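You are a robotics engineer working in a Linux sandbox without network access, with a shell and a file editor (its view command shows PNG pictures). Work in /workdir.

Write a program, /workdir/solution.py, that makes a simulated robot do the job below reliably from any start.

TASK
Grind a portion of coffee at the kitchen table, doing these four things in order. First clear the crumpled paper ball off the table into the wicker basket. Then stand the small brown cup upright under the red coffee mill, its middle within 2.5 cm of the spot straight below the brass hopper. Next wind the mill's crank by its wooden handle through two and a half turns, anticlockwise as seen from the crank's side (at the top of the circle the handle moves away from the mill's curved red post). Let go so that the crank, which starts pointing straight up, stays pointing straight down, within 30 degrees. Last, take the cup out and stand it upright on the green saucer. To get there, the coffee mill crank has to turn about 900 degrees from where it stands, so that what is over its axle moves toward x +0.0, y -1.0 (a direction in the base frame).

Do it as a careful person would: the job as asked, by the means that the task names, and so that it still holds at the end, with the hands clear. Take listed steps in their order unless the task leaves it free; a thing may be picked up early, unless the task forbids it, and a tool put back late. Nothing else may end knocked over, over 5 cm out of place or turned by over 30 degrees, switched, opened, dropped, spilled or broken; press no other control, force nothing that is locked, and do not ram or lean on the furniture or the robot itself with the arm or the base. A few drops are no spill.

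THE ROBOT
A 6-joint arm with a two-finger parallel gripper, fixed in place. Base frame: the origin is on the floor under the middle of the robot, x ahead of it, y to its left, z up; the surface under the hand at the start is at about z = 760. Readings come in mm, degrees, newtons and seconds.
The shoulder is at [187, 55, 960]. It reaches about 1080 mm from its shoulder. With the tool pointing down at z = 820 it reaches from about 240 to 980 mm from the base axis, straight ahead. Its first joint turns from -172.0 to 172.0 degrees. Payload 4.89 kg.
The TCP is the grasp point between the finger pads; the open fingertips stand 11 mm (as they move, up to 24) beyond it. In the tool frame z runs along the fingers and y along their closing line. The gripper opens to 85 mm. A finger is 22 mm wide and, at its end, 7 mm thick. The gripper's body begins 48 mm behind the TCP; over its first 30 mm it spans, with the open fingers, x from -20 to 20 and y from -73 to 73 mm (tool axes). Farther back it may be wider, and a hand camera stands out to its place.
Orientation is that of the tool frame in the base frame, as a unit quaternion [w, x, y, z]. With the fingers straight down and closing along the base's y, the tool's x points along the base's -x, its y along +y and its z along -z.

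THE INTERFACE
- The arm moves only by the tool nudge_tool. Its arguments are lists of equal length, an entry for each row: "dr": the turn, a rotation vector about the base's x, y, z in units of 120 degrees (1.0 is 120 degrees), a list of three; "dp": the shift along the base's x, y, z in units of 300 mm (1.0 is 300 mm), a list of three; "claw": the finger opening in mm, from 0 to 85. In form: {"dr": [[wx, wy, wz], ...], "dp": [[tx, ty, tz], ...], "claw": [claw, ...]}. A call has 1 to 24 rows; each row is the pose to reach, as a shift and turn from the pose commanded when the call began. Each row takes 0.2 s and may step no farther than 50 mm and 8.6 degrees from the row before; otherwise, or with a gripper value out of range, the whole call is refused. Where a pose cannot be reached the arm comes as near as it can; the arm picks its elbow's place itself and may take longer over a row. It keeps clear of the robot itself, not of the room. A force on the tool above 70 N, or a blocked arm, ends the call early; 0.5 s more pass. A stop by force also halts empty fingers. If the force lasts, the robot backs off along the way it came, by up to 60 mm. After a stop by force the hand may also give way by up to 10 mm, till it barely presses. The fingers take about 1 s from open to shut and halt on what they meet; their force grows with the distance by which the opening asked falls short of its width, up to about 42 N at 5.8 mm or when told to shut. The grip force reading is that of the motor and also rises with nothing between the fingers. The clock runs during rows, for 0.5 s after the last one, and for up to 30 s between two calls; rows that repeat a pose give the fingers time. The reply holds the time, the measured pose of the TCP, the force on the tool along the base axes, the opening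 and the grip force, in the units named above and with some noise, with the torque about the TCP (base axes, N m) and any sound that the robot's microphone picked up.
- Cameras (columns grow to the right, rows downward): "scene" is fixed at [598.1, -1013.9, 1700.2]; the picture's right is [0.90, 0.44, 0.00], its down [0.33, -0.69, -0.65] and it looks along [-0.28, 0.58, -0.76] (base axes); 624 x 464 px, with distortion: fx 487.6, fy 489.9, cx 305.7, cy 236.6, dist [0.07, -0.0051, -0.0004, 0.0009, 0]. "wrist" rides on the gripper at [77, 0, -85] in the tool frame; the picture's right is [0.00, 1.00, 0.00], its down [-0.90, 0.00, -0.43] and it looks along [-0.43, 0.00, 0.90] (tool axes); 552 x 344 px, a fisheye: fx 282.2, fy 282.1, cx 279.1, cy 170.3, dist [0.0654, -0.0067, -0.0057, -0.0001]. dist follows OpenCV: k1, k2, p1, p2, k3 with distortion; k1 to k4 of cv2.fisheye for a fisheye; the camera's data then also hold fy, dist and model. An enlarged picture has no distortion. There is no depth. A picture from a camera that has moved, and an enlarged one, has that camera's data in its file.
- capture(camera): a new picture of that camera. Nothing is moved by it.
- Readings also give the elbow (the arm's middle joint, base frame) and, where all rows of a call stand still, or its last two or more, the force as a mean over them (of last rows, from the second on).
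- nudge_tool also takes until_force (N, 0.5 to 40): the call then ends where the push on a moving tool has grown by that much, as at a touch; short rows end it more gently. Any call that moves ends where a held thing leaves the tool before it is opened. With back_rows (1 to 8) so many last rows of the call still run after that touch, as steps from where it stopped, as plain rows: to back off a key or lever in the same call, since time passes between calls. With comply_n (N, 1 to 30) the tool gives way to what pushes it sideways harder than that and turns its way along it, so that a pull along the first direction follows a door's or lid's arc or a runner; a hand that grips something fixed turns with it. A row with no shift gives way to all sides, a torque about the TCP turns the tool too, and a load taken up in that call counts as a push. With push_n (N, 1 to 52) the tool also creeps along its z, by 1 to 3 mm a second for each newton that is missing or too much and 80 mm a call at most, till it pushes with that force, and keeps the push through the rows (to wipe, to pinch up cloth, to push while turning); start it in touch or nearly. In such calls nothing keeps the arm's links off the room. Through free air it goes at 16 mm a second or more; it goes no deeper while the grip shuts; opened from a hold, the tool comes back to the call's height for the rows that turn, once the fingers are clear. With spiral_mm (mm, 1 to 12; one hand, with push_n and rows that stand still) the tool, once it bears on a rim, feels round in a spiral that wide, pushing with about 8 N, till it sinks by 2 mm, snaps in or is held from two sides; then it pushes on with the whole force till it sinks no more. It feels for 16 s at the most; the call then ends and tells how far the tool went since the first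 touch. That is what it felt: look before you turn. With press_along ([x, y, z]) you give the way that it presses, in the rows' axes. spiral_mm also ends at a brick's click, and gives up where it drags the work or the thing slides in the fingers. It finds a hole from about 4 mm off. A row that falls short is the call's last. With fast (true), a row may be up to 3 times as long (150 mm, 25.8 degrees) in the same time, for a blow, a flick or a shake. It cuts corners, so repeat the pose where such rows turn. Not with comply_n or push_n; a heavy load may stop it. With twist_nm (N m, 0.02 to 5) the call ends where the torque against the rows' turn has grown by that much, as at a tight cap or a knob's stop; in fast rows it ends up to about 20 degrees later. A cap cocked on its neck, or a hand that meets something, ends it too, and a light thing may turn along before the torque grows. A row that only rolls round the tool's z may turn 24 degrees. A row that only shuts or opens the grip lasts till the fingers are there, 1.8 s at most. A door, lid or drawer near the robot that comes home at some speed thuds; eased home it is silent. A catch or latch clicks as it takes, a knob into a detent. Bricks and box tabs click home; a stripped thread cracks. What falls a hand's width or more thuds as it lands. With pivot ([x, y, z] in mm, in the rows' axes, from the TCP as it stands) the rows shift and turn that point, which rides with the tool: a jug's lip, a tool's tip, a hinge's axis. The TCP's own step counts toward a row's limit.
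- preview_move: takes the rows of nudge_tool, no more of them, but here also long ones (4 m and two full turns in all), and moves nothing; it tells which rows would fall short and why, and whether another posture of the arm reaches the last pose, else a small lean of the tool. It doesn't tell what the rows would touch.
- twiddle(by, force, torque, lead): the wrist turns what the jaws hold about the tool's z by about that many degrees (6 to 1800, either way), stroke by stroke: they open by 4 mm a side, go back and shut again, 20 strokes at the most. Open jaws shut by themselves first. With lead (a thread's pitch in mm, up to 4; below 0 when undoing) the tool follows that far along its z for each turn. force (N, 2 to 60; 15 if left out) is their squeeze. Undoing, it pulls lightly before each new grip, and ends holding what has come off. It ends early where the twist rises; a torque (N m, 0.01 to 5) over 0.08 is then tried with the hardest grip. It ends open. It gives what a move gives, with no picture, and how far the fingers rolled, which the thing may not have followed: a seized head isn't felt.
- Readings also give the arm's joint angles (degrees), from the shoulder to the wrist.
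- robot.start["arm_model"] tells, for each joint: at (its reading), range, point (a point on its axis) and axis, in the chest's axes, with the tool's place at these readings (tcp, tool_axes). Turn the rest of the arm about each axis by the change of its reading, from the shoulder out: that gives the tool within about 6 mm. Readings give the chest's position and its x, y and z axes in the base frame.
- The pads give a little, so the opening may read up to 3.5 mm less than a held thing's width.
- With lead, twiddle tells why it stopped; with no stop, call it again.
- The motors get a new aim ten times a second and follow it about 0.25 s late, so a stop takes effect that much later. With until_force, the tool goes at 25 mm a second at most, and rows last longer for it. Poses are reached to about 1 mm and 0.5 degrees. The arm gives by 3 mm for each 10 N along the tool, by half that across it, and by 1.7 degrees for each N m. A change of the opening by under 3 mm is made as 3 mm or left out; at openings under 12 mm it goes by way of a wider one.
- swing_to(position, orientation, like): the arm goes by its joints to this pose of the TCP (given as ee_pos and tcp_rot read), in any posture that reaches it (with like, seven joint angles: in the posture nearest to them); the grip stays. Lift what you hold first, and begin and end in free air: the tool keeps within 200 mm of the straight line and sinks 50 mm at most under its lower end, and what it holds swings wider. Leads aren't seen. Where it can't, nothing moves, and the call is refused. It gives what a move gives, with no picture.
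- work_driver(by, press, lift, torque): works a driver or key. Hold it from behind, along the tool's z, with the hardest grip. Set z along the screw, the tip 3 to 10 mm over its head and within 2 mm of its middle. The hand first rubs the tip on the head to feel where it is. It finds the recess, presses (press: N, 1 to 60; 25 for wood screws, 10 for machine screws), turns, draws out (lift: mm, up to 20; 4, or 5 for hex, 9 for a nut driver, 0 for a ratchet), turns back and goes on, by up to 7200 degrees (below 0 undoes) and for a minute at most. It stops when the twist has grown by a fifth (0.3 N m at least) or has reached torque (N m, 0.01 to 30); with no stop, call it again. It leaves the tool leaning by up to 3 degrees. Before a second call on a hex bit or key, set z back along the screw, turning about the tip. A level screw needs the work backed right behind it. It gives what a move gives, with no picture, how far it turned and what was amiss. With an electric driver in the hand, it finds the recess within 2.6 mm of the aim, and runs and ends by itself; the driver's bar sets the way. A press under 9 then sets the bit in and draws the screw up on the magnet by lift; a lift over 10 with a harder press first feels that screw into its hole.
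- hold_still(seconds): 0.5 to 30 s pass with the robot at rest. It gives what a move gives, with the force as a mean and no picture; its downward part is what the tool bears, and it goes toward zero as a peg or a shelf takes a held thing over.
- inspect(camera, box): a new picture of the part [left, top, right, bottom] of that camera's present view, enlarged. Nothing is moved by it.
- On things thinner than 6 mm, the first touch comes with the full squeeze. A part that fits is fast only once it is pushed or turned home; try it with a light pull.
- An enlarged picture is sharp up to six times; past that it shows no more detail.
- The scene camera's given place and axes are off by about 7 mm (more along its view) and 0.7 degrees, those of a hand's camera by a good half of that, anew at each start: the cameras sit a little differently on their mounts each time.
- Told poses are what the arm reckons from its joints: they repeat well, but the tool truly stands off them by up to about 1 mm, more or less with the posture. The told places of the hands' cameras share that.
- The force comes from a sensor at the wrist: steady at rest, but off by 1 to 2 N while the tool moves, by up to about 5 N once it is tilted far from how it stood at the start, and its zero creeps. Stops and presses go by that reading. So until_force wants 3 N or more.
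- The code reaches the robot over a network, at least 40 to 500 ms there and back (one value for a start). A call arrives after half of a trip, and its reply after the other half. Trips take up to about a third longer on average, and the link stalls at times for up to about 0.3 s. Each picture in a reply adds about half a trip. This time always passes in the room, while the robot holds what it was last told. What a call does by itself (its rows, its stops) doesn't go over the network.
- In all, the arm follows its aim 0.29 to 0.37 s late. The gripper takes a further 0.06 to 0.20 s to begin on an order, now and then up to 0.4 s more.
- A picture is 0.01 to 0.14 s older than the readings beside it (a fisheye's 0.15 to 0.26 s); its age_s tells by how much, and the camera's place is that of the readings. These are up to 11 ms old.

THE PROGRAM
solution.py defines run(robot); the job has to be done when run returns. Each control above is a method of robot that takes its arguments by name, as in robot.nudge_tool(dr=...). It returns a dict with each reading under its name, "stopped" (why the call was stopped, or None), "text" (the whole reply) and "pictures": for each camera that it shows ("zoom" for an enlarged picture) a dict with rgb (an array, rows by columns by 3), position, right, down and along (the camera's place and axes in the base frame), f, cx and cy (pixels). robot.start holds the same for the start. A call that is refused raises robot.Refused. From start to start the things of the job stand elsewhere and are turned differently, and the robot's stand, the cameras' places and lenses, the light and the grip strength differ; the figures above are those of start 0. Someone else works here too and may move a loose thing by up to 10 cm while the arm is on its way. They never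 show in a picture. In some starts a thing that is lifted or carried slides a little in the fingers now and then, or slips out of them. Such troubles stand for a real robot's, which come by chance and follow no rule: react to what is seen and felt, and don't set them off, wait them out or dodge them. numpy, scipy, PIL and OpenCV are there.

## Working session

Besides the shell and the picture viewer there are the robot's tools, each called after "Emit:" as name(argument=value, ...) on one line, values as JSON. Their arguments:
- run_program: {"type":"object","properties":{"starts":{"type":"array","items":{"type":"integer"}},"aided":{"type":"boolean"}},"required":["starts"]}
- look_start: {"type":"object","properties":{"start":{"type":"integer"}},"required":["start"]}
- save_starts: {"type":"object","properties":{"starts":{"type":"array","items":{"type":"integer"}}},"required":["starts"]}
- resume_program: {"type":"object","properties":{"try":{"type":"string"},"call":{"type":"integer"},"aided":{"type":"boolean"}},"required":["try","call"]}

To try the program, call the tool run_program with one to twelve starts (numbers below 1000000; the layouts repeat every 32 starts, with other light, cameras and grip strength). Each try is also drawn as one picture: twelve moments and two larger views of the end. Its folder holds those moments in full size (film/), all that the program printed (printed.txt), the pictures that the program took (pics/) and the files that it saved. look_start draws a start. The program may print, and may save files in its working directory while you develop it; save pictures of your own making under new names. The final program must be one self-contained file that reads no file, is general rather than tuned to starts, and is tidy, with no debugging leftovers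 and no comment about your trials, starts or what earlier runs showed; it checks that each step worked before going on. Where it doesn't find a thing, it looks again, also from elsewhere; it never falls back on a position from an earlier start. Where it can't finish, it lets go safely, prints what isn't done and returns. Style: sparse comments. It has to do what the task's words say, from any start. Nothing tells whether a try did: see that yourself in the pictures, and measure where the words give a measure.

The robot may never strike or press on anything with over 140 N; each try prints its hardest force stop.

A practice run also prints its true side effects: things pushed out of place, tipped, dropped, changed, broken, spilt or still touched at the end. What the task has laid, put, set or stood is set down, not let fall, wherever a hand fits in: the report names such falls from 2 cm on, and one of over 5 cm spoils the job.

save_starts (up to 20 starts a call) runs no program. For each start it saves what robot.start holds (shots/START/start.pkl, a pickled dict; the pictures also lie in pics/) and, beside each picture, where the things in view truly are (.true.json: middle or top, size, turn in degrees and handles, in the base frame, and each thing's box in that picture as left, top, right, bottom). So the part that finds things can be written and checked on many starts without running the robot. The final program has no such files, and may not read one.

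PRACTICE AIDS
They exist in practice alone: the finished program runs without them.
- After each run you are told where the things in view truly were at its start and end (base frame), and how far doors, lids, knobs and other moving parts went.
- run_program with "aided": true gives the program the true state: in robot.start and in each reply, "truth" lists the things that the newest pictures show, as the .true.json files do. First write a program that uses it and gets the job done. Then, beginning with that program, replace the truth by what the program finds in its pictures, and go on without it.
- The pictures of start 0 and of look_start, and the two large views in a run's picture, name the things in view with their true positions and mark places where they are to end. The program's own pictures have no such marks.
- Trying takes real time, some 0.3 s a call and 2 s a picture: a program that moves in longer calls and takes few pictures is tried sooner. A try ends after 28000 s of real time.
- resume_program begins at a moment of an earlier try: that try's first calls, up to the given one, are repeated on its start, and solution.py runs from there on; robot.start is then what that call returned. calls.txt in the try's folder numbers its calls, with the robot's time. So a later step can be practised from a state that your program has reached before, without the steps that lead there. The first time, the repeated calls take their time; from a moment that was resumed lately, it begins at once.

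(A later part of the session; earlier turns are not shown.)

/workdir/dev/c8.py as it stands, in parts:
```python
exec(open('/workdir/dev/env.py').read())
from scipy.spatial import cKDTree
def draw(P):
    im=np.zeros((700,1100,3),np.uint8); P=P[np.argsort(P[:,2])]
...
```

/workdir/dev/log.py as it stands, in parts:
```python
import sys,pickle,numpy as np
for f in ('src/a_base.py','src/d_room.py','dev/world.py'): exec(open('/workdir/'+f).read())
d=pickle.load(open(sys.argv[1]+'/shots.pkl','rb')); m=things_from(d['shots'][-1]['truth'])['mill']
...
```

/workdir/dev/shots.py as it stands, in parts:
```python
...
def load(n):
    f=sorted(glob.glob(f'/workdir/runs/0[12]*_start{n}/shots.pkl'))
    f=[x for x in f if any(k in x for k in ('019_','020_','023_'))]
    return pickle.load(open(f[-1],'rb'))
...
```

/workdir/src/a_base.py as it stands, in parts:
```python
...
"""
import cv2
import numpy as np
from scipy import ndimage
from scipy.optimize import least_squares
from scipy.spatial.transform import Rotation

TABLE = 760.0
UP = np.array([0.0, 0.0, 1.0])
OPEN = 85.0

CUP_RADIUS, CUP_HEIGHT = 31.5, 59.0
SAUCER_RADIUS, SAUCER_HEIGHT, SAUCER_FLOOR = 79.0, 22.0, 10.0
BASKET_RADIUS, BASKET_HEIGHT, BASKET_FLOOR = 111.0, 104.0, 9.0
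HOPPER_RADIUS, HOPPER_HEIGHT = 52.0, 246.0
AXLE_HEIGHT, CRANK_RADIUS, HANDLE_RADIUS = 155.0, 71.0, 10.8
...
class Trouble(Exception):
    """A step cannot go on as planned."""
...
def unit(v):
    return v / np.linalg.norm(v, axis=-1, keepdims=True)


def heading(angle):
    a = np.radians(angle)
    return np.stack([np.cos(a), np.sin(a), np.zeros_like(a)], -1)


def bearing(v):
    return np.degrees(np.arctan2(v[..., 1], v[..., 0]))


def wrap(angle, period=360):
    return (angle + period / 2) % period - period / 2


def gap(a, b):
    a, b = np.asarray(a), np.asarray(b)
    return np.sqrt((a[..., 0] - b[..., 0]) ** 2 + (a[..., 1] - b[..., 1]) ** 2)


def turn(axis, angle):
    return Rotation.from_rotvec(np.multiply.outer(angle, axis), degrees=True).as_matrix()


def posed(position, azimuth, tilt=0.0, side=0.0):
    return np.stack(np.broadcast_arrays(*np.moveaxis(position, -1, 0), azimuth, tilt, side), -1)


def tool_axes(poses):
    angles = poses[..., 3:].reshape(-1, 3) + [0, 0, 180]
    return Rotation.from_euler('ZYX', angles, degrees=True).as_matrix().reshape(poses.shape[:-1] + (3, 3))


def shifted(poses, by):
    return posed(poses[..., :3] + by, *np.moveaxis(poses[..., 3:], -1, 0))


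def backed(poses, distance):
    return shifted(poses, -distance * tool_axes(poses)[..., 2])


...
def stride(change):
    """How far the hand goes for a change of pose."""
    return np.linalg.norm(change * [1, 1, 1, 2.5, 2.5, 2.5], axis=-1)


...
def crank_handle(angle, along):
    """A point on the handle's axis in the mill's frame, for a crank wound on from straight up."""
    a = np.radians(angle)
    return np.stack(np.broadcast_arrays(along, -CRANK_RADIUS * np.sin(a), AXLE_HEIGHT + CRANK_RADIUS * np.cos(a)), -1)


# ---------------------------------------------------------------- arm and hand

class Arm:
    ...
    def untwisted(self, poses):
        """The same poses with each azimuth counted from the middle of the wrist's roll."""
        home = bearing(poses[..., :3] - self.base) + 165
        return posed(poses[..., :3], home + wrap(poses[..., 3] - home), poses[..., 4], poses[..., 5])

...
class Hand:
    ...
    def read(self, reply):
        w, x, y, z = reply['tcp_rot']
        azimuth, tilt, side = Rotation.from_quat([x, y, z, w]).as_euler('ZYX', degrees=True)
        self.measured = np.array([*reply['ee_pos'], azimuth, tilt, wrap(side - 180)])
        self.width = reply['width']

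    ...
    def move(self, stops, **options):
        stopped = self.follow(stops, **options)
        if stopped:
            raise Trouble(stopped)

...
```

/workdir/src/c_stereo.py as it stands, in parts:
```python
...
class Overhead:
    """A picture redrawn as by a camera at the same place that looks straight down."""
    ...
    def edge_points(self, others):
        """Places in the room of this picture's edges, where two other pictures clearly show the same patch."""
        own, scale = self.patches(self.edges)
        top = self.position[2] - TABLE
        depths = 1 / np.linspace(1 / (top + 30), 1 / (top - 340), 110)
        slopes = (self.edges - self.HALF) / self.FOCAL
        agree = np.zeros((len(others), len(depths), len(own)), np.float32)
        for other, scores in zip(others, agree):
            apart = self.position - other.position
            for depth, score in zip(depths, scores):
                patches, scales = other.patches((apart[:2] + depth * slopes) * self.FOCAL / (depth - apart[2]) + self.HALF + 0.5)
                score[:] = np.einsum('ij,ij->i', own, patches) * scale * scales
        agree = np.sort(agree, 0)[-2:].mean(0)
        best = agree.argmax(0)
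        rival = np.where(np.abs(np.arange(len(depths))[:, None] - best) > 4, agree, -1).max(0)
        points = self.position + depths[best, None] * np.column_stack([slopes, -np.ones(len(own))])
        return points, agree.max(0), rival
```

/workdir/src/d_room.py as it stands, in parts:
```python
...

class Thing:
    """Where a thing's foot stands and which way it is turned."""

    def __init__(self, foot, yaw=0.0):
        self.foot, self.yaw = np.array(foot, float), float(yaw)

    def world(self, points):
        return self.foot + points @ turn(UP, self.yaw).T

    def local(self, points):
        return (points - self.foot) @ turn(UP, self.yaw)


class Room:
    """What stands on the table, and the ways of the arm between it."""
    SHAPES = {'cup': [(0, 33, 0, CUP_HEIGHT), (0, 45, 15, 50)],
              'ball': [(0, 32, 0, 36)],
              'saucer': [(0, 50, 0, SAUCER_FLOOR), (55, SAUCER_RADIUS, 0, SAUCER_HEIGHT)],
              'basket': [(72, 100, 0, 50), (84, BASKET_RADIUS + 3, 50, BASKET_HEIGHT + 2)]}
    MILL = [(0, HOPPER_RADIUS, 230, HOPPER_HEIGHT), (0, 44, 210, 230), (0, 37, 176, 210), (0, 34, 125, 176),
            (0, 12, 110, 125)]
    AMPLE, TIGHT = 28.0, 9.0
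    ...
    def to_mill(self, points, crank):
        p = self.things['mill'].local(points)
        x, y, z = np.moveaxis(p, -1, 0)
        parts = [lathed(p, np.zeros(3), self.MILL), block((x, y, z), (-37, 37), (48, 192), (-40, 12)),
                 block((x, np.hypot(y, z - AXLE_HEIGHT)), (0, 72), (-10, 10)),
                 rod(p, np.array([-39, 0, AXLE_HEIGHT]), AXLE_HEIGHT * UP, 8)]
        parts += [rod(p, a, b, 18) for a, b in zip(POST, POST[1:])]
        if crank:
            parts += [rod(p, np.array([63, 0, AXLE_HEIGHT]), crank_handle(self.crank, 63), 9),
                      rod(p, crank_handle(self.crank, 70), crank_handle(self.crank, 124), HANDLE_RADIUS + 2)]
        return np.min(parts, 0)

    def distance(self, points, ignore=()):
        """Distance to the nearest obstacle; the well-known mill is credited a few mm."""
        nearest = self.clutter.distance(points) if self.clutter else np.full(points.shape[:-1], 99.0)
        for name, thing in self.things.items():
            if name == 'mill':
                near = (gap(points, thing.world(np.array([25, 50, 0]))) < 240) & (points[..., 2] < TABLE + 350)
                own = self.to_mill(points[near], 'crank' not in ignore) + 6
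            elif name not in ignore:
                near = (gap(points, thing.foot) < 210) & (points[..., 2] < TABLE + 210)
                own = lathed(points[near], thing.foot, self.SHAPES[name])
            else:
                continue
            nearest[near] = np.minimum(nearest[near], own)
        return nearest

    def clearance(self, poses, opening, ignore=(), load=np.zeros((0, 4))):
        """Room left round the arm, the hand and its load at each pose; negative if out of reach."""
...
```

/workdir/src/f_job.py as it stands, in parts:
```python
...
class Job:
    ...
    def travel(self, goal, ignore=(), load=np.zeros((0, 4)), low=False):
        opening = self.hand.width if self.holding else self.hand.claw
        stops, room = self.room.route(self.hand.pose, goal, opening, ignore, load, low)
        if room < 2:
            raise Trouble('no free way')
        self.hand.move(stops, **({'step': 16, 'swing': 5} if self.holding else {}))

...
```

```bash
cd /workdir && cp -r src dev/src_aided_backup && python3 - <<'E'
import re
# --- geometry: Thing and ring move up
a=open('src/a_base.py').read(); d=open('src/d_room.py').read()
thing=d[d.index("class Thing:"):d.index("class Room:")]
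d=d.replace(thing,"")
a=a.replace("def posed(","""def ring(radius, height, count=32):
    return radius * heading(np.arange(count) * 360 / count) + height * UP


def posed(""")
a=a.replace("# ---------------------------------------------------------------- arm and hand", thing+"# ---------------------------------------------------------------- arm and hand")
a=a.replace("from scipy.optimize import least_squares\n","from scipy.spatial import cKDTree\n")
a=a.replace("SAUCER_RADIUS, SAUCER_HEIGHT, SAUCER_FLOOR = 79.0, 22.0, 10.0","SAUCER_RADIUS, SAUCER_HEIGHT, SAUCER_FLOOR = 79.0, 22.0, 8.0")
d=d.replace("nearest = self.clutter.distance(points) if self.clutter else np.full(points.shape[:-1], 99.0)","nearest = self.clutter.distance(points) if self.clutter else points[..., 2] - TABLE - TALLEST")
d=d.replace("(-37, 37), (48, 192), (-40, 12)","(-36, 36), (54, 202), (-40, 12)")
a=a.replace("OPEN = 85.0\n","OPEN = 85.0\nTALLEST = 340.0\n")
open('src/a_base.py','w').write(a); open('src/d_room.py','w').write(d)
E
cat > src/b_view.py <<'E'


# ---------------------------------------------------------------- pictures

def ramp(value, low, high):
    return np.clip((value - low) / (high - low), 0, 1)


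def blur(image, sigma):
    return cv2.GaussianBlur(image, (0, 0), sigma)


def pick(image, pixels):
    """Interpolated image values at pixel places; zero outside the image."""
    places = pixels.reshape(-1, pixels.shape[-2], 2).astype(np.float32)
    return cv2.remap(image, places, None, cv2.INTER_LINEAR).reshape(pixels.shape[:-1] + image.shape[2:])


def greyness(red, blue):
    return ramp(blue, 0.1, 0.4) * ramp(blue, 1.05, 0.8) * ramp(red, 0.3, 0.1) * ramp(red, -0.6, -0.4)


# How much a pixel has each look, from its redness, blueness and lightness against the table's.
LOOKS = {
    'red': lambda r, b, l: ramp(r, 0.3, 0.6),
    'brass': lambda r, b, l: ramp(-b, 0.2, 0.6) * ramp(r, -0.2, -0.1) * ramp(r, 0.5, 0.3),
    'green': lambda r, b, l: ramp(-r, 0.06, 0.18) * ramp(-l, 0.2, 0.5) * ramp(-b, -0.3, 0.1),
    'grey': lambda r, b, l: greyness(r, b),
    'white': lambda r, b, l: greyness(r, b) * ramp(b, 0.1, 0.45) * ramp(l, -0.7, -0.2),
    'dark': lambda r, b, l: ramp(-l, 0.2, 1.0),
    'brown': lambda r, b, l: blur(ramp(r, 0.03, 0.3) * ramp(-l, 0.1, 0.6), 0.7),
    'woven': lambda r, b, l: ramp(blur(np.abs(l - blur(l, 3)), 2), 0.03, 0.1) * ramp(r, -0.12, 0) * ramp(r, 0.5, 0.3),
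}


class View:
    """One picture with its camera; clear marks the pixels that nothing known hides."""

    def __init__(self, data, cast=None):
        self.told = np.array(data['position'], float), np.array([data[k] for k in ('right', 'down', 'along')]).T
        self.position, self.axes = self.told
        self.focal = data['f'], data.get('fy', data['f'])
        self.centre = data['cx'], data['cy']
        self.fisheye = data.get('model') == 'fisheye'
        self.dist = np.array(data.get('dist', np.zeros(5)), float)

        colour = blur(np.asarray(data['rgb'], np.float32), 0.6) + 6
        r, g, b = cv2.split(np.log(colour))
        tones = np.dstack([r - g, b - g, g])
        wood = (np.abs(r - g - 0.35) < 0.3) & (np.abs(b - g + 0.7) < 0.45) & (g > np.median(g))
        self.table = np.median(tones[wood] if wood.any() else tones.reshape(-1, 3), 0)
        if cast is not None:
            self.table[:2] = cast
        self.tones, self.colour = tones - self.table, colour / np.exp(self.table[2])
        self.clear = np.pad(np.ones_like(g)[2:-2, 2:-2], 2)

    def look(self, name):
        return LOOKS[name](*cv2.split(self.tones))

    def mask(self, points):
        cv2.fillConvexPoly(self.clear, cv2.convexHull(self.project(points).astype(np.int32)), 0)

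    def remount(self, error):
        """Correct the told camera pose by a shift and a small turn in the camera's own axes."""
        position, axes = self.told
        self.position, self.axes = position + axes @ error[:3], axes @ turn(error[3:], 1.0)

    def project(self, points):
        x, y, z = np.moveaxis((points - self.position) @ self.axes, -1, 0)
        if self.fisheye:
            r = np.sqrt(x * x + y * y) + 1e-9
            t = np.arctan2(r, z)
            scale = t * np.polyval([*self.dist[3::-1], 1], np.minimum(t, 1.4) ** 2) / r
            u, v = x * scale, y * scale
        else:
            k1, k2, p1, p2, k3 = self.dist
            x, y = x / np.maximum(z, 1), y / np.maximum(z, 1)
            r2 = np.minimum(x * x + y * y, 2)
            scale = np.polyval([k3, k2, k1, 1], r2)
            u = x * scale + 2 * p1 * x * y + p2 * (r2 + 2 * x * x)
            v = y * scale + 2 * p2 * x * y + p1 * (r2 + 2 * y * y)
        return np.stack([u * self.focal[0] + self.centre[0], v * self.focal[1] + self.centre[1]], -1)


def finger_shapes(opening):
    """Corners in the tool frame of the parts of the hand that its camera sees."""
    half, tip = opening / 2, np.interp(opening, [30, 60, OPEN], [26, 22, 14])
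    finger = [(half + y, z) for y in (-2, 11) for z in (tip, tip - 45)]
    link = [(half, tip - 38), (half + 27, tip - 38), (80, -62), (18, -62), (half - 14, tip - 44)]
    return [np.array([(x, side * y, z) for x in (-13, 13) for y, z in part])
            for side in (-1, 1) for part in (finger, link)]
E
cat > src/c_find.py <<'E'


# ---------------------------------------------------------------- finding things

def strip(x0, x1, y0, y1):
    return np.mgrid[x0:x1 + 1, y0:y1 + 1].reshape(2, -1).T


def patch(inner, outer):
    places = strip(-outer, outer, -outer, outer)
    size = np.hypot(*places.T)
    return places[(size >= inner) & (size <= outer)]


def mirrored(places):
    return np.vstack([places, places * [-1, 1]])


# Each layer of a template is a look, a height, the places that it covers and a weight.
TEMPLATES = {
    'mill': [('red', 8, strip(-30, 30, 60, 190), 0.45), ('red', 8, mirrored(strip(48, 70, 55, 195)), -0.3),
             ('red', 150, np.vstack([patch(0, 28), strip(-10, 10, 30, 90)]), 0.35),
             ('red', 150, mirrored(strip(48, 75, -40, 10)), -0.3), ('red', 80, patch(0, 10) + [0, 116], 0.15),
             ('brass', 240, patch(15, 46), 0.3), ('red', 240, patch(0, 46), -0.3)],
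    'saucer': [('green', 18, patch(45, 74), 1.0), ('green', 18, patch(84, 100), -1.0)],
    'basket': [('woven', 92, patch(88, 110), 0.6), ('woven', 50, patch(75, 95), 0.4),
               ('woven', 92, patch(122, 140), -0.6), ('woven', 9, patch(0, 55), -0.4)],
    'cup': [('grey', 58, patch(16, 29), 1.0), ('grey', 58, patch(33, 42), -1.0),
            ('dark', 20, patch(0, 16), 0.3), ('white', 20, patch(0, 16), -0.3)],
    'ball': [('white', 22, patch(0, 23), 1.0), ('white', 22, patch(35, 46), -1.0), ('dark', 22, patch(0, 18), -0.7)],
}

# Each outline is the points of a convex solid and the change of tones from outside to inside, if that is known.
OUTLINES = {
    'mill': [(ring(51.1, 247, 48), None),
             (np.array([(x, y, z) for x in (-34.5, 34.5) for y in (56, 200) for z in (0, 11.4)]), (1, 0, 0))],
    'saucer': [(ring(78, 20, 48), (-1, -0.3, -0.5))],
    'cup': [(ring(30.2, 58.5), (-0.8, 0.8, 0))],
}


def match(views, template, centre, span, step, yaws=(0.0,), allowed=None):
    """The best score of a template within span of centre, with its foot and yaw."""
    margin = int(max(np.hypot(*layer[2].T).max() for layer in template) / step) + 2
    reach = margin + int(span / step)
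    grid = centre + step * np.moveaxis(np.mgrid[-reach:reach + 1, -reach:reach + 1, 0:1][..., 0], 0, -1)
    scores = np.zeros((len(yaws), *grid.shape[:2]), np.float32)
    for look, height, places, weight in template:
        shown, seen = 0, 0
        for view in views:
            values = pick(np.dstack([view.look(look) * view.clear, view.clear]), view.project(grid + height * UP))
            shown, seen = shown + values[..., 0], seen + values[..., 1]
        enough = max(1, len(views) / 5)
        image = np.dstack([shown, seen]) / np.maximum(seen, enough)[..., None]
        for score, yaw in zip(scores, yaws):
            cells = np.rint(places @ turn(UP, yaw)[:2, :2].T / step).astype(int) + margin
            kernel = np.zeros((2 * margin + 1,) * 2, np.float32)
            np.add.at(kernel, tuple(cells.T), 1 / len(places))
            share, cover = cv2.split(cv2.filter2D(image, -1, kernel))
            score += weight * (share + (weight < 0) * np.maximum(0.4 - cover, 0)) / np.maximum(cover, 0.4)
    scores, grid = scores[:, margin:-margin, margin:-margin], grid[margin:-margin, margin:-margin]
    if allowed:
        scores[:, ~allowed(grid)] = -1
    k, i, j = np.unravel_index(np.argmax(scores), scores.shape)
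    match.last = scores, grid
    return scores[k, i, j], Thing(grid[i, j], yaws[k])


def edges(view, thing, outline, reach, count=60):
    """Points along an outline, their normals and nearest edges in the picture, and how many points were in sight."""
    corners, tones = outline
    pixels = view.project(thing.world(corners))
    loop = cv2.convexHull(pixels.astype(np.float32), returnPoints=False)[:, 0]
    loop = np.append(loop, loop[0])
    run = np.append(0, np.cumsum(gap(pixels[loop[1:]], pixels[loop[:-1]])))
    points = np.column_stack([np.interp(np.linspace(0, run[-1], count, False), run, c) for c in corners[loop].T])
    pixels = view.project(thing.world(points))
    zoom = max(1, view.focal[0] / np.linalg.norm(thing.world(points.mean(0)) - view.position))
    normals = zoom * unit(np.roll(pixels, -1, 0) - np.roll(pixels, 1, 0) + 1e-9)[:, ::-1] * [1, -1]
    offsets = np.arange(-reach - 1, reach + 1.1, 0.25)
    probes = pixels[:, None] + offsets[:, None] * normals[:, None]
    colour, tone = (values[:, :-8] - values[:, 8:] for values in (pick(view.colour, probes), pick(view.tones, probes)))
    change, offsets = np.linalg.norm(colour, axis=-1), offsets[4:-4]
    if tones:
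        change *= ramp(tone @ tones, 0, 0.1)
    best = np.argmax(change * (1 - 0.4 * np.abs(offsets) / reach), 1)
    strength = change[np.arange(count), best]
    weights = np.maximum(change - 0.6 * strength[:, None], 0) * (np.abs(offsets - offsets[best, None]) < 1.3) + 1e-9
    shift = (weights * offsets).sum(1) / weights.sum(1)
    visible = pick(view.clear, probes).min(1) > 0.9
    found = visible & (strength > 0.1) & (np.abs(shift) < reach - 0.5)
    return points[found], normals[found] / zoom ** 2, (pixels + shift[:, None] * normals)[found], visible.sum()


def fit(views, things, mount=None):
    """Move things, and the camera's mount if one is given, till their outlines lie on edges.

    Returns the mount and the share of each thing's visible outline that does.
    """
    def place(values):
        for thing, (x, y, yaw) in zip(things.values(), values[6:].reshape(-1, 3)):
            thing.foot[:2], thing.yaw = (x, y), yaw
        for view in views if mount is not None else ():
            view.remount(values[:6])

    def misses(values):
        place(values)
        return [((view.project(things[name].world(points)) - pixels) * normals).sum(1)
                for view, name, points, normals, pixels, _ in seen]

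    values = np.concatenate([np.zeros(6) if mount is None else mount, *([*t.foot[:2], t.yaw] for t in things.values())])
    prior = np.append(np.zeros(6), values[6:])
    slack = np.array([3] * 3 + [0.25] * 3 + [30] * 3 * len(things))
    for reach in (6, 4, 2.5):
        seen = [(view, name, *edges(view, thing, outline, reach))
                for view in views for name, thing in things.items() for outline in OUTLINES[name]]
        for _ in range(3):
            miss = np.concatenate(misses(values))
            weight = 1 / (1 + (4 * miss / reach) ** 2)
            slopes = np.array([np.concatenate(misses(values + step)) - miss for step in 0.01 * np.diag(slack)]) / 0.01
            values = values - slack * np.linalg.solve((slopes * weight) @ slopes.T + np.eye(len(slack)),
                                                      slopes @ (weight * miss) + (values - prior) / slack)
        place(values)
    counts = {name: np.zeros(2) for name in things}
    for (_, name, *_, visible), miss in zip(seen, misses(values)):
        counts[name] += [np.sum(np.abs(miss) < 1.3), visible]
    return values[:6], {name: good / max(visible, 20) for name, (good, visible) in counts.items()}


def best_bar(views, points, ways, beside):
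    """Of brown bars through points at each whole degree, the one that shows best and its lead over the others."""
    total, seen = 0, 0
    for view in views:
        across = beside * unit(np.cross(ways, points - view.position))
        pixels = view.project(np.stack([points, points + across, points - across]))
        middle, left, right = pick(view.look('brown'), pixels)
        clear = pick(view.clear, pixels).min(0)
        total += (clear * np.maximum(middle - np.maximum(left, right), -0.1)).sum(-1)
        seen += clear.sum(-1)
    scores = ndimage.gaussian_filter1d(total / np.maximum(seen, points.shape[1] * len(views) / 3), 3, mode='wrap')
    best = np.argmax(scores)
    return float(best), scores[best] - max(scores[np.abs(wrap(np.arange(360) - best)) > 25].max(), 0)


def cup_yaw(views, foot):
    radii, heights = np.array([(37, 50), (41, 50), (45, 48), (48, 44), (50, 38), (49, 31)], float).T[..., None]
    points = foot + radii * heading(np.arange(360.0))[:, None] + heights * UP
    return best_bar(views, points, np.gradient(points, axis=1), 7)


def crank_angle(views, mill):
    points = mill.world(crank_handle(np.arange(360.0)[:, None], np.arange(76.0, 126, 6)))
    return best_bar(views, points, heading(mill.yaw), 17)
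E
python3 - <<'E'
s=open('/workdir/src/c_stereo.py').read()
s=s.replace("""        own, scale = self.patches(self.edges)
""","""        if not len(self.edges):
            return np.zeros((0, 3))
        own, scale = self.patches(self.edges)
""")
s=s.replace("""                patches, scales = other.patches((apart[:2] + depth * slopes) * self.FOCAL / (depth - apart[2]) + self.HALF + 0.5)
""","""                cells = (apart[:2] + depth * slopes) * self.FOCAL / (depth - apart[2]) + self.HALF
                patches, scales = other.patches(np.rint(cells))
""").replace("(top - 340)","(top - TALLEST)")
s=s.replace("        return points, agree.max(0), rival\n","        return points[agree.max(0) > np.maximum(0.7, rival + 0.03)]\n")
s+='''

class Clutter:
    """Distances to whatever else stands on the table, taken as solid from each edge seen down to the table."""
    CELL, SQUASH = 5.0, np.array([1, 1, 0.5])
    OWN = {'cup': (60, 85), 'ball': (42, 60), 'saucer': (84, 70), 'basket': (128, TALLEST)}

    def __init__(self, views, room):
        pictures = [Overhead(view) for view in views]
        clouds = [p.edge_points(sorted(pictures, key=lambda other: gap(other.position, p.position))[1:6]) * self.SQUASH
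                  for p in pictures]
        points = np.vstack(clouds)
        votes = sum(cKDTree(cloud).query(points, distance_upper_bound=7)[0] < 7 for cloud in clouds)
        points = points[votes >= 3] / self.SQUASH
        other = (points[:, 2] > TABLE + 12) & (room.to_mill(points, True) > 35) & (gap(points, room.arm.base) > 280)
        for name, (radius, top) in self.OWN.items():
            other &= (gap(points, room.things[name].foot) > radius) | (points[:, 2] > TABLE + top)
        points = points[other]
        groups = cKDTree(points * self.SQUASH).query_ball_point(points * self.SQUASH, 9)
        points = np.array([points[group].mean(0) for group in groups if len(group) >= 4]).reshape(-1, 3)
        points[:, 2] += 0.3 * np.maximum(points[:, 2] - TABLE - 120, 0)  # the top of a tall thing is easily missed

        feet = np.array([thing.foot for thing in room.things.values()])
        self.corner = np.append(feet[:, :2].min(0) - 380, TABLE)
        size = np.append(np.ptp(feet[:, :2], axis=0) + 760, TALLEST + 200) // self.CELL
        cells = np.rint((points - self.corner) / self.CELL).astype(int)
        cells = cells[np.all((cells >= 0) & (cells < size), 1)]
        tops = np.full(size[:2].astype(int), -1)
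        tops[0, 0] = 0
        np.maximum.at(tops, tuple(cells[:, :2].T), cells[:, 2])
        self.field = ndimage.distance_transform_edt(np.arange(size[2]) > tops[..., None], self.CELL).astype(np.float32)
        self.points = points

    def distance(self, points):
        cells = np.clip(np.rint((points - self.corner) / self.CELL).astype(int), 0, np.array(self.field.shape) - 1)
        return self.field[cells[..., 0], cells[..., 1], cells[..., 2]].astype(float)
'''
open('/workdir/src/c_stereo.py','w').write(s)
E
cat > src/e_eyes.py <<'E'


# ---------------------------------------------------------------- looking

class Eyes:
    """Finds the things and keeps the room up to date."""
    HEIGHT = 430.0
    AREAS = np.array([(160, -40, 0), (-110, -140, 0), (-370, 0, 0)], float)
    FARTHER = np.array([(-370, -340, 0), (100, -380, 0), (-650, -100, 0), (430, -100, 0)], float)
    # The height to aim at, the distance to look from, the search step and the least score.
    SIGHTS = {'saucer': (20, 190, 4, 0.45), 'basket': (60, 230, 4, 0.33),
              'cup': (CUP_HEIGHT, 150, 2.5, 0.55), 'ball': (18, 150, 2.5, 0.5)}
    HEAD = np.vstack([ring(HOPPER_RADIUS + 1, HOPPER_HEIGHT), ring(35, 125)])

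    def __init__(self, robot, hand, room, travel):
        self.robot, self.hand, self.room, self.travel = robot, hand, room, travel
        self.things, self.arm = room.things, room.arm
        self.mount, self.cast = np.zeros(6), None
        self.latest, self.doubted, self.handle_known = {}, {}, False

    def wrist_view(self, data, load=None):
        view = View(data, self.cast)
        pose = self.hand.measured
        for shape in finger_shapes(self.hand.width) + ([] if load is None else [load[:, :3]]):
            view.mask(pose[:3] + shape @ tool_axes(pose).T)
        view.remount(self.mount)
        return view

    def picture(self, load=None):
        self.hand.read(self.robot.hold_still(seconds=0.5))
        return self.wrist_view(self.robot.capture(camera='wrist')['pictures']['wrist'], load)

    def behind_mill(self, view):
        """The same view without what the mill's head hides of the table."""
        view = copy.copy(view)
        view.clear = view.clear.copy()
        if view.position[2] > TABLE + HOPPER_HEIGHT + 40:
            view.mask(self.things['mill'].world(self.HEAD))
        return view

    def resting(self, name, foot):
        """The foot of a thing, at the height of what it stands on."""
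        holder, radius, floor = {'cup': ('saucer', 60, SAUCER_FLOOR),
                                 'ball': ('basket', 90, BASKET_FLOOR)}.get(name, (None, 0, 0))
        inside = holder in self.things and gap(foot, self.things[holder].foot) < radius
        return np.append(foot[:2], TABLE + floor * inside)

    def spot(self, name, views, centre, span):
        """The thing within span of centre, or None."""
        def free(feet):
            ignore = {'cup': ('cup', 'saucer', 'ball'), 'ball': ('ball', 'basket', 'saucer')}[name]
            return self.room.distance(feet + 15 * UP, ignore) > 8

        _, _, step, least = self.SIGHTS[name]
        views = [self.behind_mill(view) for view in views]
        score, thing = match(views, TEMPLATES[name], centre, span, step * (2 if span > 200 else 1),
                             allowed=free if self.room.clutter and span < 200 and name in ('cup', 'ball') else None)
        thing.foot = self.resting(name, thing.foot)
        if score < least or name in OUTLINES and fit(views, {name: thing})[1][name] < 0.45:
            return None
        return thing

    # ---- the whole table

    def circle(self, centre):
        """Pictures from high above, taken round a place or as near to it as the arm reaches."""
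        home = bearing(self.arm.base - centre)
        azimuths = home + np.arange(-100, 101, 40.0)
        nearer = np.array([0, 25, -25, 50, -50, 75, -75, 100, 150, -150, 200, 250, 300])[:, None, None] * heading(home)
        rounds = self.arm.untwisted(posed(centre + 40 * heading(azimuths) + nearer + self.HEIGHT * UP, azimuths, 3.0))
        usable = self.room.clearance(rounds, OPEN) > 20
        best = np.argmax(usable.sum(1))
        poses, views = rounds[best, usable[best]], []
        if len(poses) and stride(poses[0] - self.hand.pose) > stride(poses[-1] - self.hand.pose):
            poses = poses[::-1]
        for pose in poses:
            self.travel(pose)
            views.append(self.picture())
        return views

    def guess_mill(self):
        """The mill's rough place, from the start's pictures or else from new ones taken elsewhere."""
        foot = np.append(self.arm.base[:2], TABLE)
        for direction in (None, 0, -50, 50, -100, 100)['mill' in self.things:]:
            if direction is None:
                pictures = self.robot.start['pictures']
                views = [View(pictures['scene']), self.wrist_view(pictures['wrist'])]
                self.hand.move([shifted(self.hand.pose, max(0, TABLE + self.HEIGHT - self.hand.pose[2]) * UP)])
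            else:
                views = self.circle(foot + 560 * heading(direction))[::2]
                views.append(View(self.robot.capture(camera='scene')['pictures']['scene']))
            score, self.things['mill'] = match(views, TEMPLATES['mill'], foot, 950, 14, np.arange(0, 360, 15.0))
            if score > 0.45:
                return
        raise Trouble('the mill is not in sight')

    def settle_mill(self, views):
        """Fix the mill's place, and with it how the hand's camera sits on its mount."""
        _, mill = match(views, TEMPLATES['mill'], self.things['mill'].foot, 400, 12, np.arange(0, 360, 15.0))
        score, mill = match(views, TEMPLATES['mill'], mill.foot, 24, 3, mill.yaw + np.arange(-15, 16, 2.5))
        self.things['mill'] = mill
        landmarks = {'mill': mill, 'saucer': self.spot('saucer', views, mill.foot, 650)}
        mount, shares = fit(views, {name: thing for name, thing in landmarks.items() if thing}, self.mount)
        if score < 0.6 or shares['mill'] < 0.55:
            raise Trouble('the mill is not in sight')
        self.mount = mount

    def survey(self, wanted=tuple(SIGHTS)):
        """Look over the table round the mill till the wanted things are found, and map the rest."""
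        if not self.room.clutter:
            self.guess_mill()
        places, visited, views = list(self.things['mill'].world(self.AREAS)), [], []
        while places:
            for place in places[::-1] if gap(places[0], self.hand.pose) > gap(places[-1], self.hand.pose) else places:
                views += self.circle(place)
                visited.append(place)
            self.settle_mill(views)
            mill = self.things['mill']
            found = {name: self.spot(name, views, mill.world(self.AREAS[1]), 650) for name in self.SIGHTS}
            missing = [name for name in wanted if not found[name]]
            places = [*mill.world(self.AREAS), *(thing.foot for thing in found.values() if thing)]
            places += list(mill.world(self.FARTHER)) if missing else []
            places = [place for place in places if gap(place, visited).min() > 250][:1]
        if missing:
            raise Trouble(f'the {missing[0]} is not in sight')
        for name, thing in found.items():
            if thing:
                self.update(name, thing)
        self.cast = np.median([view.table[:2] for view in views], 0)
        self.room.clutter = Clutter(views, self.room)

    # ---- one thing

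    def update(self, name, thing):
        """Note where a thing is seen; returns how far that is from where it was thought to be."""
        known = self.things.get(name, thing)
        moved = gap(known.foot, thing.foot)
        self.things[name] = Thing(thing.foot, known.yaw)
        if name == 'cup' and moved > 20:
            self.handle_known = False
        return moved

    def go_to_see(self, target, distance, ignore, tried):
        """Take the hand to where its camera has a free view of the target, from a side not yet tried."""
        azimuths, tilts = np.meshgrid(np.arange(0, 360, 12.0), (0, 12, 24, 36))
        poses = self.arm.untwisted(backed(posed(target, azimuths, tilts).reshape(-1, 6), distance))
        cameras = poses[:, :3] + tool_axes(poses) @ [77, 0, -85]
        sight = self.room.distance(np.linspace(target, cameras, 12)[1:], (ignore, 'saucer')).min(0)
        room = self.room.clearance(poses, OPEN)
        score = 2 * np.minimum(room, 28) + np.minimum(sight, 35) - 0.3 * poses[:, 4] - 0.02 * stride(poses - self.hand.pose)
        for azimuth in tried:
            score -= 40 * ramp(np.abs(wrap(poses[:, 3] - azimuth)), 90, 0)
        pose = poses[np.argmax(np.where(room > 10, score, -1e3))]
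        self.travel(pose)
        tried.append(pose[3])

    def look_closely(self, name):
        height, distance, _, _ = self.SIGHTS[name]
        tried, views, misses = [], [], 0
        for _ in range(7):
            foot = self.things[name].foot
            self.go_to_see(foot + height * UP, distance, name, tried)
            view = self.picture()
            thing = self.spot(name, [view], foot, 130)
            if not thing:
                misses += 1
                if misses == 3:
                    break
            elif self.update(name, thing) > 35:
                tried, views = [], []
            else:
                self.latest[name] = view
                views.append(self.behind_mill(view))
                if name != 'cup' or self.handle_known:
                    return True
                self.things[name].yaw, lead = cup_yaw(views, thing.foot)
                if lead > 0.1 or len(views) >= 4 or lead > 0.04 and len(views) >= 2:
                    self.handle_known = True
                    return True
        return False

    def look(self, name):
        """Find a thing anew from close by; if it isn't there, search the table for it."""
        if not self.look_closely(name):
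            self.survey([name])
            if not self.look_closely(name):
                raise Trouble(f'the {name} is not in sight')
        return self.things[name]

    def confirm(self, name):
        """Check from just above a grasp that the thing is still there; returns a last correction."""
        foot = self.things[name].foot
        if gap(self.doubted.pop(name, foot + 99), foot) < 8:
            return np.zeros(3)
        view = self.picture()
        thing = self.spot(name, [view], foot, 30)
        if not thing or gap(thing.foot, foot) > 14:
            self.doubted[name] = foot
            raise Trouble(f'the {name} has moved')
        self.update(name, self.spot(name, [self.latest[name], view], foot, 14) or self.things[name])
        return (self.things[name].foot - foot) * [1, 1, 0]

    def still_there(self, name, load):
        """Whether a holder is still below the hand's load; if it has moved, note where to."""
        foot = self.things[name].foot
        thing = self.spot(name, [self.picture(load)], foot, 130)
        if not thing:
            raise Trouble(f'the {name} is not in sight')
        return gap(thing.foot, foot) < 12 or not self.update(name, thing)

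    def read_crank(self):
        """Correct the count of the crank's angle by where its handle is seen."""
        mill, tried, views = self.things['mill'], [], []
        for _ in range(4):
            self.go_to_see(mill.world(np.array([110, 0, AXLE_HEIGHT])), 200, 'crank', tried)
            views.append(self.picture())
            angle, lead = crank_angle(views, mill)
            if len(views) > 1 and lead > 0.08:
                error = wrap(angle - self.room.crank)
                self.room.crank += error if abs(error) > 7 else 0
                return
        raise Trouble('the crank is not in sight')
E
sed -i 's/^import cv2$/import copy\n\nimport cv2/' src/a_base.py
```

```text
(no output)
```

```bash
cd /workdir && wc -l src/*.py && cat src/a_base.py
```

```text
  221 src/a_base.py
   91 src/b_view.py
  153 src/c_find.py
   83 src/c_stereo.py
  111 src/d_room.py
  222 src/e_eyes.py
  335 src/f_job.py
 1216 total
"""Grind a portion of coffee: paper ball to basket, cup under mill, wind the crank, cup to saucer.

Lengths are in mm and angles in degrees. A pose is (x, y, z, azimuth, tilt, side): the hand's camera
faces the azimuth, and the hand leans that way by tilt and across it by side. The mill's frame has
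its origin on the table below the hopper, x along the crank's axle and y toward the post.
"""
import copy

import cv2
import numpy as np
from scipy import ndimage
from scipy.spatial import cKDTree
from scipy.spatial.transform import Rotation

TABLE = 760.0
UP = np.array([0.0, 0.0, 1.0])
OPEN = 85.0
TALLEST = 340.0

CUP_RADIUS, CUP_HEIGHT = 31.5, 59.0
SAUCER_RADIUS, SAUCER_HEIGHT, SAUCER_FLOOR = 79.0, 22.0, 8.0
BASKET_RADIUS, BASKET_HEIGHT, BASKET_FLOOR = 111.0, 104.0, 9.0
HOPPER_RADIUS, HOPPER_HEIGHT = 52.0, 246.0
AXLE_HEIGHT, CRANK_RADIUS, HANDLE_RADIUS = 155.0, 71.0, 10.8
POST = np.array([(0, 34, 159), (0, 70, 157), (0, 105, 135), (0, 120, 90), (0, 113, 60), (0, 113, 10)], float)
WINDING = 900.0


class Trouble(Exception):
    """A step cannot go on as planned."""


# ---------------------------------------------------------------- geometry

def unit(v):
    return v / np.linalg.norm(v, axis=-1, keepdims=True)


def heading(angle):
    a = np.radians(angle)
    return np.stack([np.cos(a), np.sin(a), np.zeros_like(a)], -1)


def bearing(v):
    return np.degrees(np.arctan2(v[..., 1], v[..., 0]))


def wrap(angle, period=360):
    return (angle + period / 2) % period - period / 2


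def gap(a, b):
    a, b = np.asarray(a), np.asarray(b)
    return np.sqrt((a[..., 0] - b[..., 0]) ** 2 + (a[..., 1] - b[..., 1]) ** 2)


def turn(axis, angle):
    return Rotation.from_rotvec(np.multiply.outer(angle, axis), degrees=True).as_matrix()


def ring(radius, height, count=32):
    return radius * heading(np.arange(count) * 360 / count) + height * UP


def posed(position, azimuth, tilt=0.0, side=0.0):
    return np.stack(np.broadcast_arrays(*np.moveaxis(position, -1, 0), azimuth, tilt, side), -1)


def tool_axes(poses):
    angles = poses[..., 3:].reshape(-1, 3) + [0, 0, 180]
    return Rotation.from_euler('ZYX', angles, degrees=True).as_matrix().reshape(poses.shape[:-1] + (3, 3))


def shifted(poses, by):
    return posed(poses[..., :3] + by, *np.moveaxis(poses[..., 3:], -1, 0))


def backed(poses, distance):
    return shifted(poses, -distance * tool_axes(poses)[..., 2])


def raised(poses, distance):
    """Poses drawn up from a grasp, and a little back if the hand leans."""
    lean = np.radians(np.minimum(poses[..., 4:5], 25))
    return shifted(poses, distance * (np.cos(lean) * UP + np.sin(lean) * heading(poses[..., 3])))


def stride(change):
    """How far the hand goes for a change of pose."""
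    return np.linalg.norm(change * [1, 1, 1, 2.5, 2.5, 2.5], axis=-1)


def dense(stops, step, swing):
    """The poses from the first stop to the last, no more than step and swing apart."""
    rows = [stops[0]]
    for a, b in zip(stops, stops[1:]):
        count = int(max(np.linalg.norm((b - a)[:3]) / step, np.abs(b - a)[3:].sum() / swing)) + 1
        rows.extend(np.linspace(a, b, count + 1)[1:])
    return np.array(rows)


def crank_handle(angle, along):
    """A point on the handle's axis in the mill's frame, for a crank wound on from straight up."""
    a = np.radians(angle)
    return np.stack(np.broadcast_arrays(along, -CRANK_RADIUS * np.sin(a), AXLE_HEIGHT + CRANK_RADIUS * np.cos(a)), -1)


class Thing:
    """Where a thing's foot stands and which way it is turned."""

    def __init__(self, foot, yaw=0.0):
        self.foot, self.yaw = np.array(foot, float), float(yaw)

    def world(self, points):
        return self.foot + points @ turn(UP, self.yaw).T

    def local(self, points):
        return (points - self.foot) @ turn(UP, self.yaw)


# ---------------------------------------------------------------- arm and hand

class Arm:
    """Closed-form kinematics in the elbow-up posture."""
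    UPPER, FORE, SIDE, WRIST, HAND = 425.0, 392.0, 134.0, 100.0, 242.0
    MAST = (20, 33, 60, 81, 103), (-35, -17, -13, -9, -2)  # pan, and the lift that keeps the elbow off the mast

    def __init__(self, start):
        model = start['arm_model']
        self.base = np.add(start['chest position'], model['point'][0])
        self.limits = np.delete(model['range'], 2, 0) + [5, -5]
        self.limits[2], self.limits[4] = (15, 150), (15, 165)

    def untwisted(self, poses):
        """The same poses with each azimuth counted from the middle of the wrist's roll."""
        home = bearing(poses[..., :3] - self.base) + 165
        return posed(poses[..., :3], home + wrap(poses[..., 3] - home), poses[..., 4], poses[..., 5])

    def spheres(self, position, axes):
        """Centres and radii that cover forearm and wrist, and whether each pose is within reach."""
        x, z = axes[..., 0], axes[..., 2]
        second = position - self.HAND * z
        pan = bearing(second - self.base) - np.degrees(np.arcsin(np.minimum(self.SIDE / gap(second, self.base), 1)))
        ahead, left = heading(pan), heading(pan + 90)
        link = unit(np.cross(z, left))
        first = second - self.WRIST * link
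        u, v = np.sum((first - self.base) * ahead, -1), (first - self.base)[..., 2]
        bend = (u * u + v * v - self.UPPER ** 2 - self.FORE ** 2) / (2 * self.UPPER * self.FORE)
        elbow = np.arccos(np.clip(bend, -1, 1))
        lift = np.arctan2(u, v) - np.arctan2(self.FORE * np.sin(elbow), self.UPPER + self.FORE * np.cos(elbow))
        pitch = lift + elbow + np.arctan2(link[..., 2], np.sum(link * ahead, -1))
        yaw = np.arccos(np.clip(np.sum(z * left, -1), -1, 1))
        roll = np.arctan2(np.sum(np.cross(x, link) * z, -1), -np.sum(link * x, -1))
        joints = np.stack([pan, *np.degrees([lift, elbow, pitch, yaw, roll])], -1)
        reached = np.all((joints >= self.limits[:, 0]) & (joints <= self.limits[:, 1]), -1)
        reached &= joints[..., 1] > np.interp(pan, *self.MAST)

        knee = self.base + self.UPPER * (np.sin(lift)[..., None] * ahead + np.cos(lift)[..., None] * UP)
        end = first - self.SIDE * left
        spans = [(knee, end, (0.4, 0.6, 0.75, 0.88, 1.0), 70), (end, first, (-0.15, 0.4, 0.7), 52),
                 (first, second, (-0.15, 0.2, 0.6, 1.0), 52)]
        centres = np.stack([a + t * (b - a) for a, b, parts, _ in spans for t in parts], -2)
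        return centres, np.array([r for _, _, parts, r in spans for _ in parts]), reached


def hand_spheres(opening):
    """Rows of x, y, z and radius in the tool frame that cover the hand and its camera."""
    half, tip = opening / 2, np.interp(opening, [0, 30, 60, OPEN], [24, 23, 19, 11])
    side = [(x, half + y, tip - z, 0) for x in (-11, 11) for y in (0, 8) for z in (0, 19)]
    side += [(0, half + 4, tip - 36, 12), (0, half + 18, tip - 50, 15), (0, 45 + half / 4, -62, 15),
             (0, 54, -84, 15), (0, 20, -68, 20), (0, 24, -88, 20), (30, 18, -103, 3), (-30, 18, -103, 3)]
    side += [(x, y, z, 0) for x, z in ((-54, -81), (-54, -100), (-54, -120), (-32, -81)) for y in (6, 17)]
    side += [(x, 13, z, 0) for x, z in ((88, -83), (98, -107), (76, -117), (65, -93))]
    side = np.array(side, float)
    middle = [(55, 0, -115, 9)] + [(0, 0, z, 41) for z in range(-135, -280, -24)]
    return np.vstack([side, side * [1, -1, 1, 1], middle])


class Hand:
    """The robot's controls in terms of absolute poses."""

    def __init__(self, robot, arm):
        self.robot, self.claw = robot, OPEN
        self.read(robot.start)
        self.pose = arm.untwisted(self.measured)

    def read(self, reply):
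        w, x, y, z = reply['tcp_rot']
        azimuth, tilt, side = Rotation.from_quat([x, y, z, w]).as_euler('ZYX', degrees=True)
        self.measured = np.array([*reply['ee_pos'], azimuth, tilt, wrap(side - 180)])
        self.width = reply['width']

    def follow(self, stops, step=35.0, swing=8.0, **options):
        """Move through the stops; returns why the move ended early, or None."""
        path = dense([self.pose, *stops], step, swing)
        for i in range(1, len(path), 24):
            rows = path[i:i + 24]
            spin = Rotation.from_matrix(tool_axes(rows) @ tool_axes(self.pose).T).as_rotvec(degrees=True)
            try:
                reply = self.robot.nudge_tool(dp=((rows - self.pose)[:, :3] / 300).tolist(), dr=(spin / 120).tolist(),
                                              claw=[self.claw] * len(rows), **options)
            except self.robot.Refused as refusal:
                return str(refusal)
            self.read(reply)
            self.pose = rows[-1]
            miss = self.measured - self.pose
            miss[3] = wrap(miss[3])
            if reply['stopped'] or np.linalg.norm(miss[:3]) > 12 or np.abs(miss[3:]).max() > 5:
                self.pose = self.pose + miss
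                return reply['stopped'] or 'the arm fell short'
        return None

    def move(self, stops, **options):
        stopped = self.follow(stops, **options)
        if stopped:
            raise Trouble(stopped)

    def grip(self, opening):
        self.claw = float(np.clip(opening, 0, OPEN))
        self.follow([self.pose])
        return self.width
```

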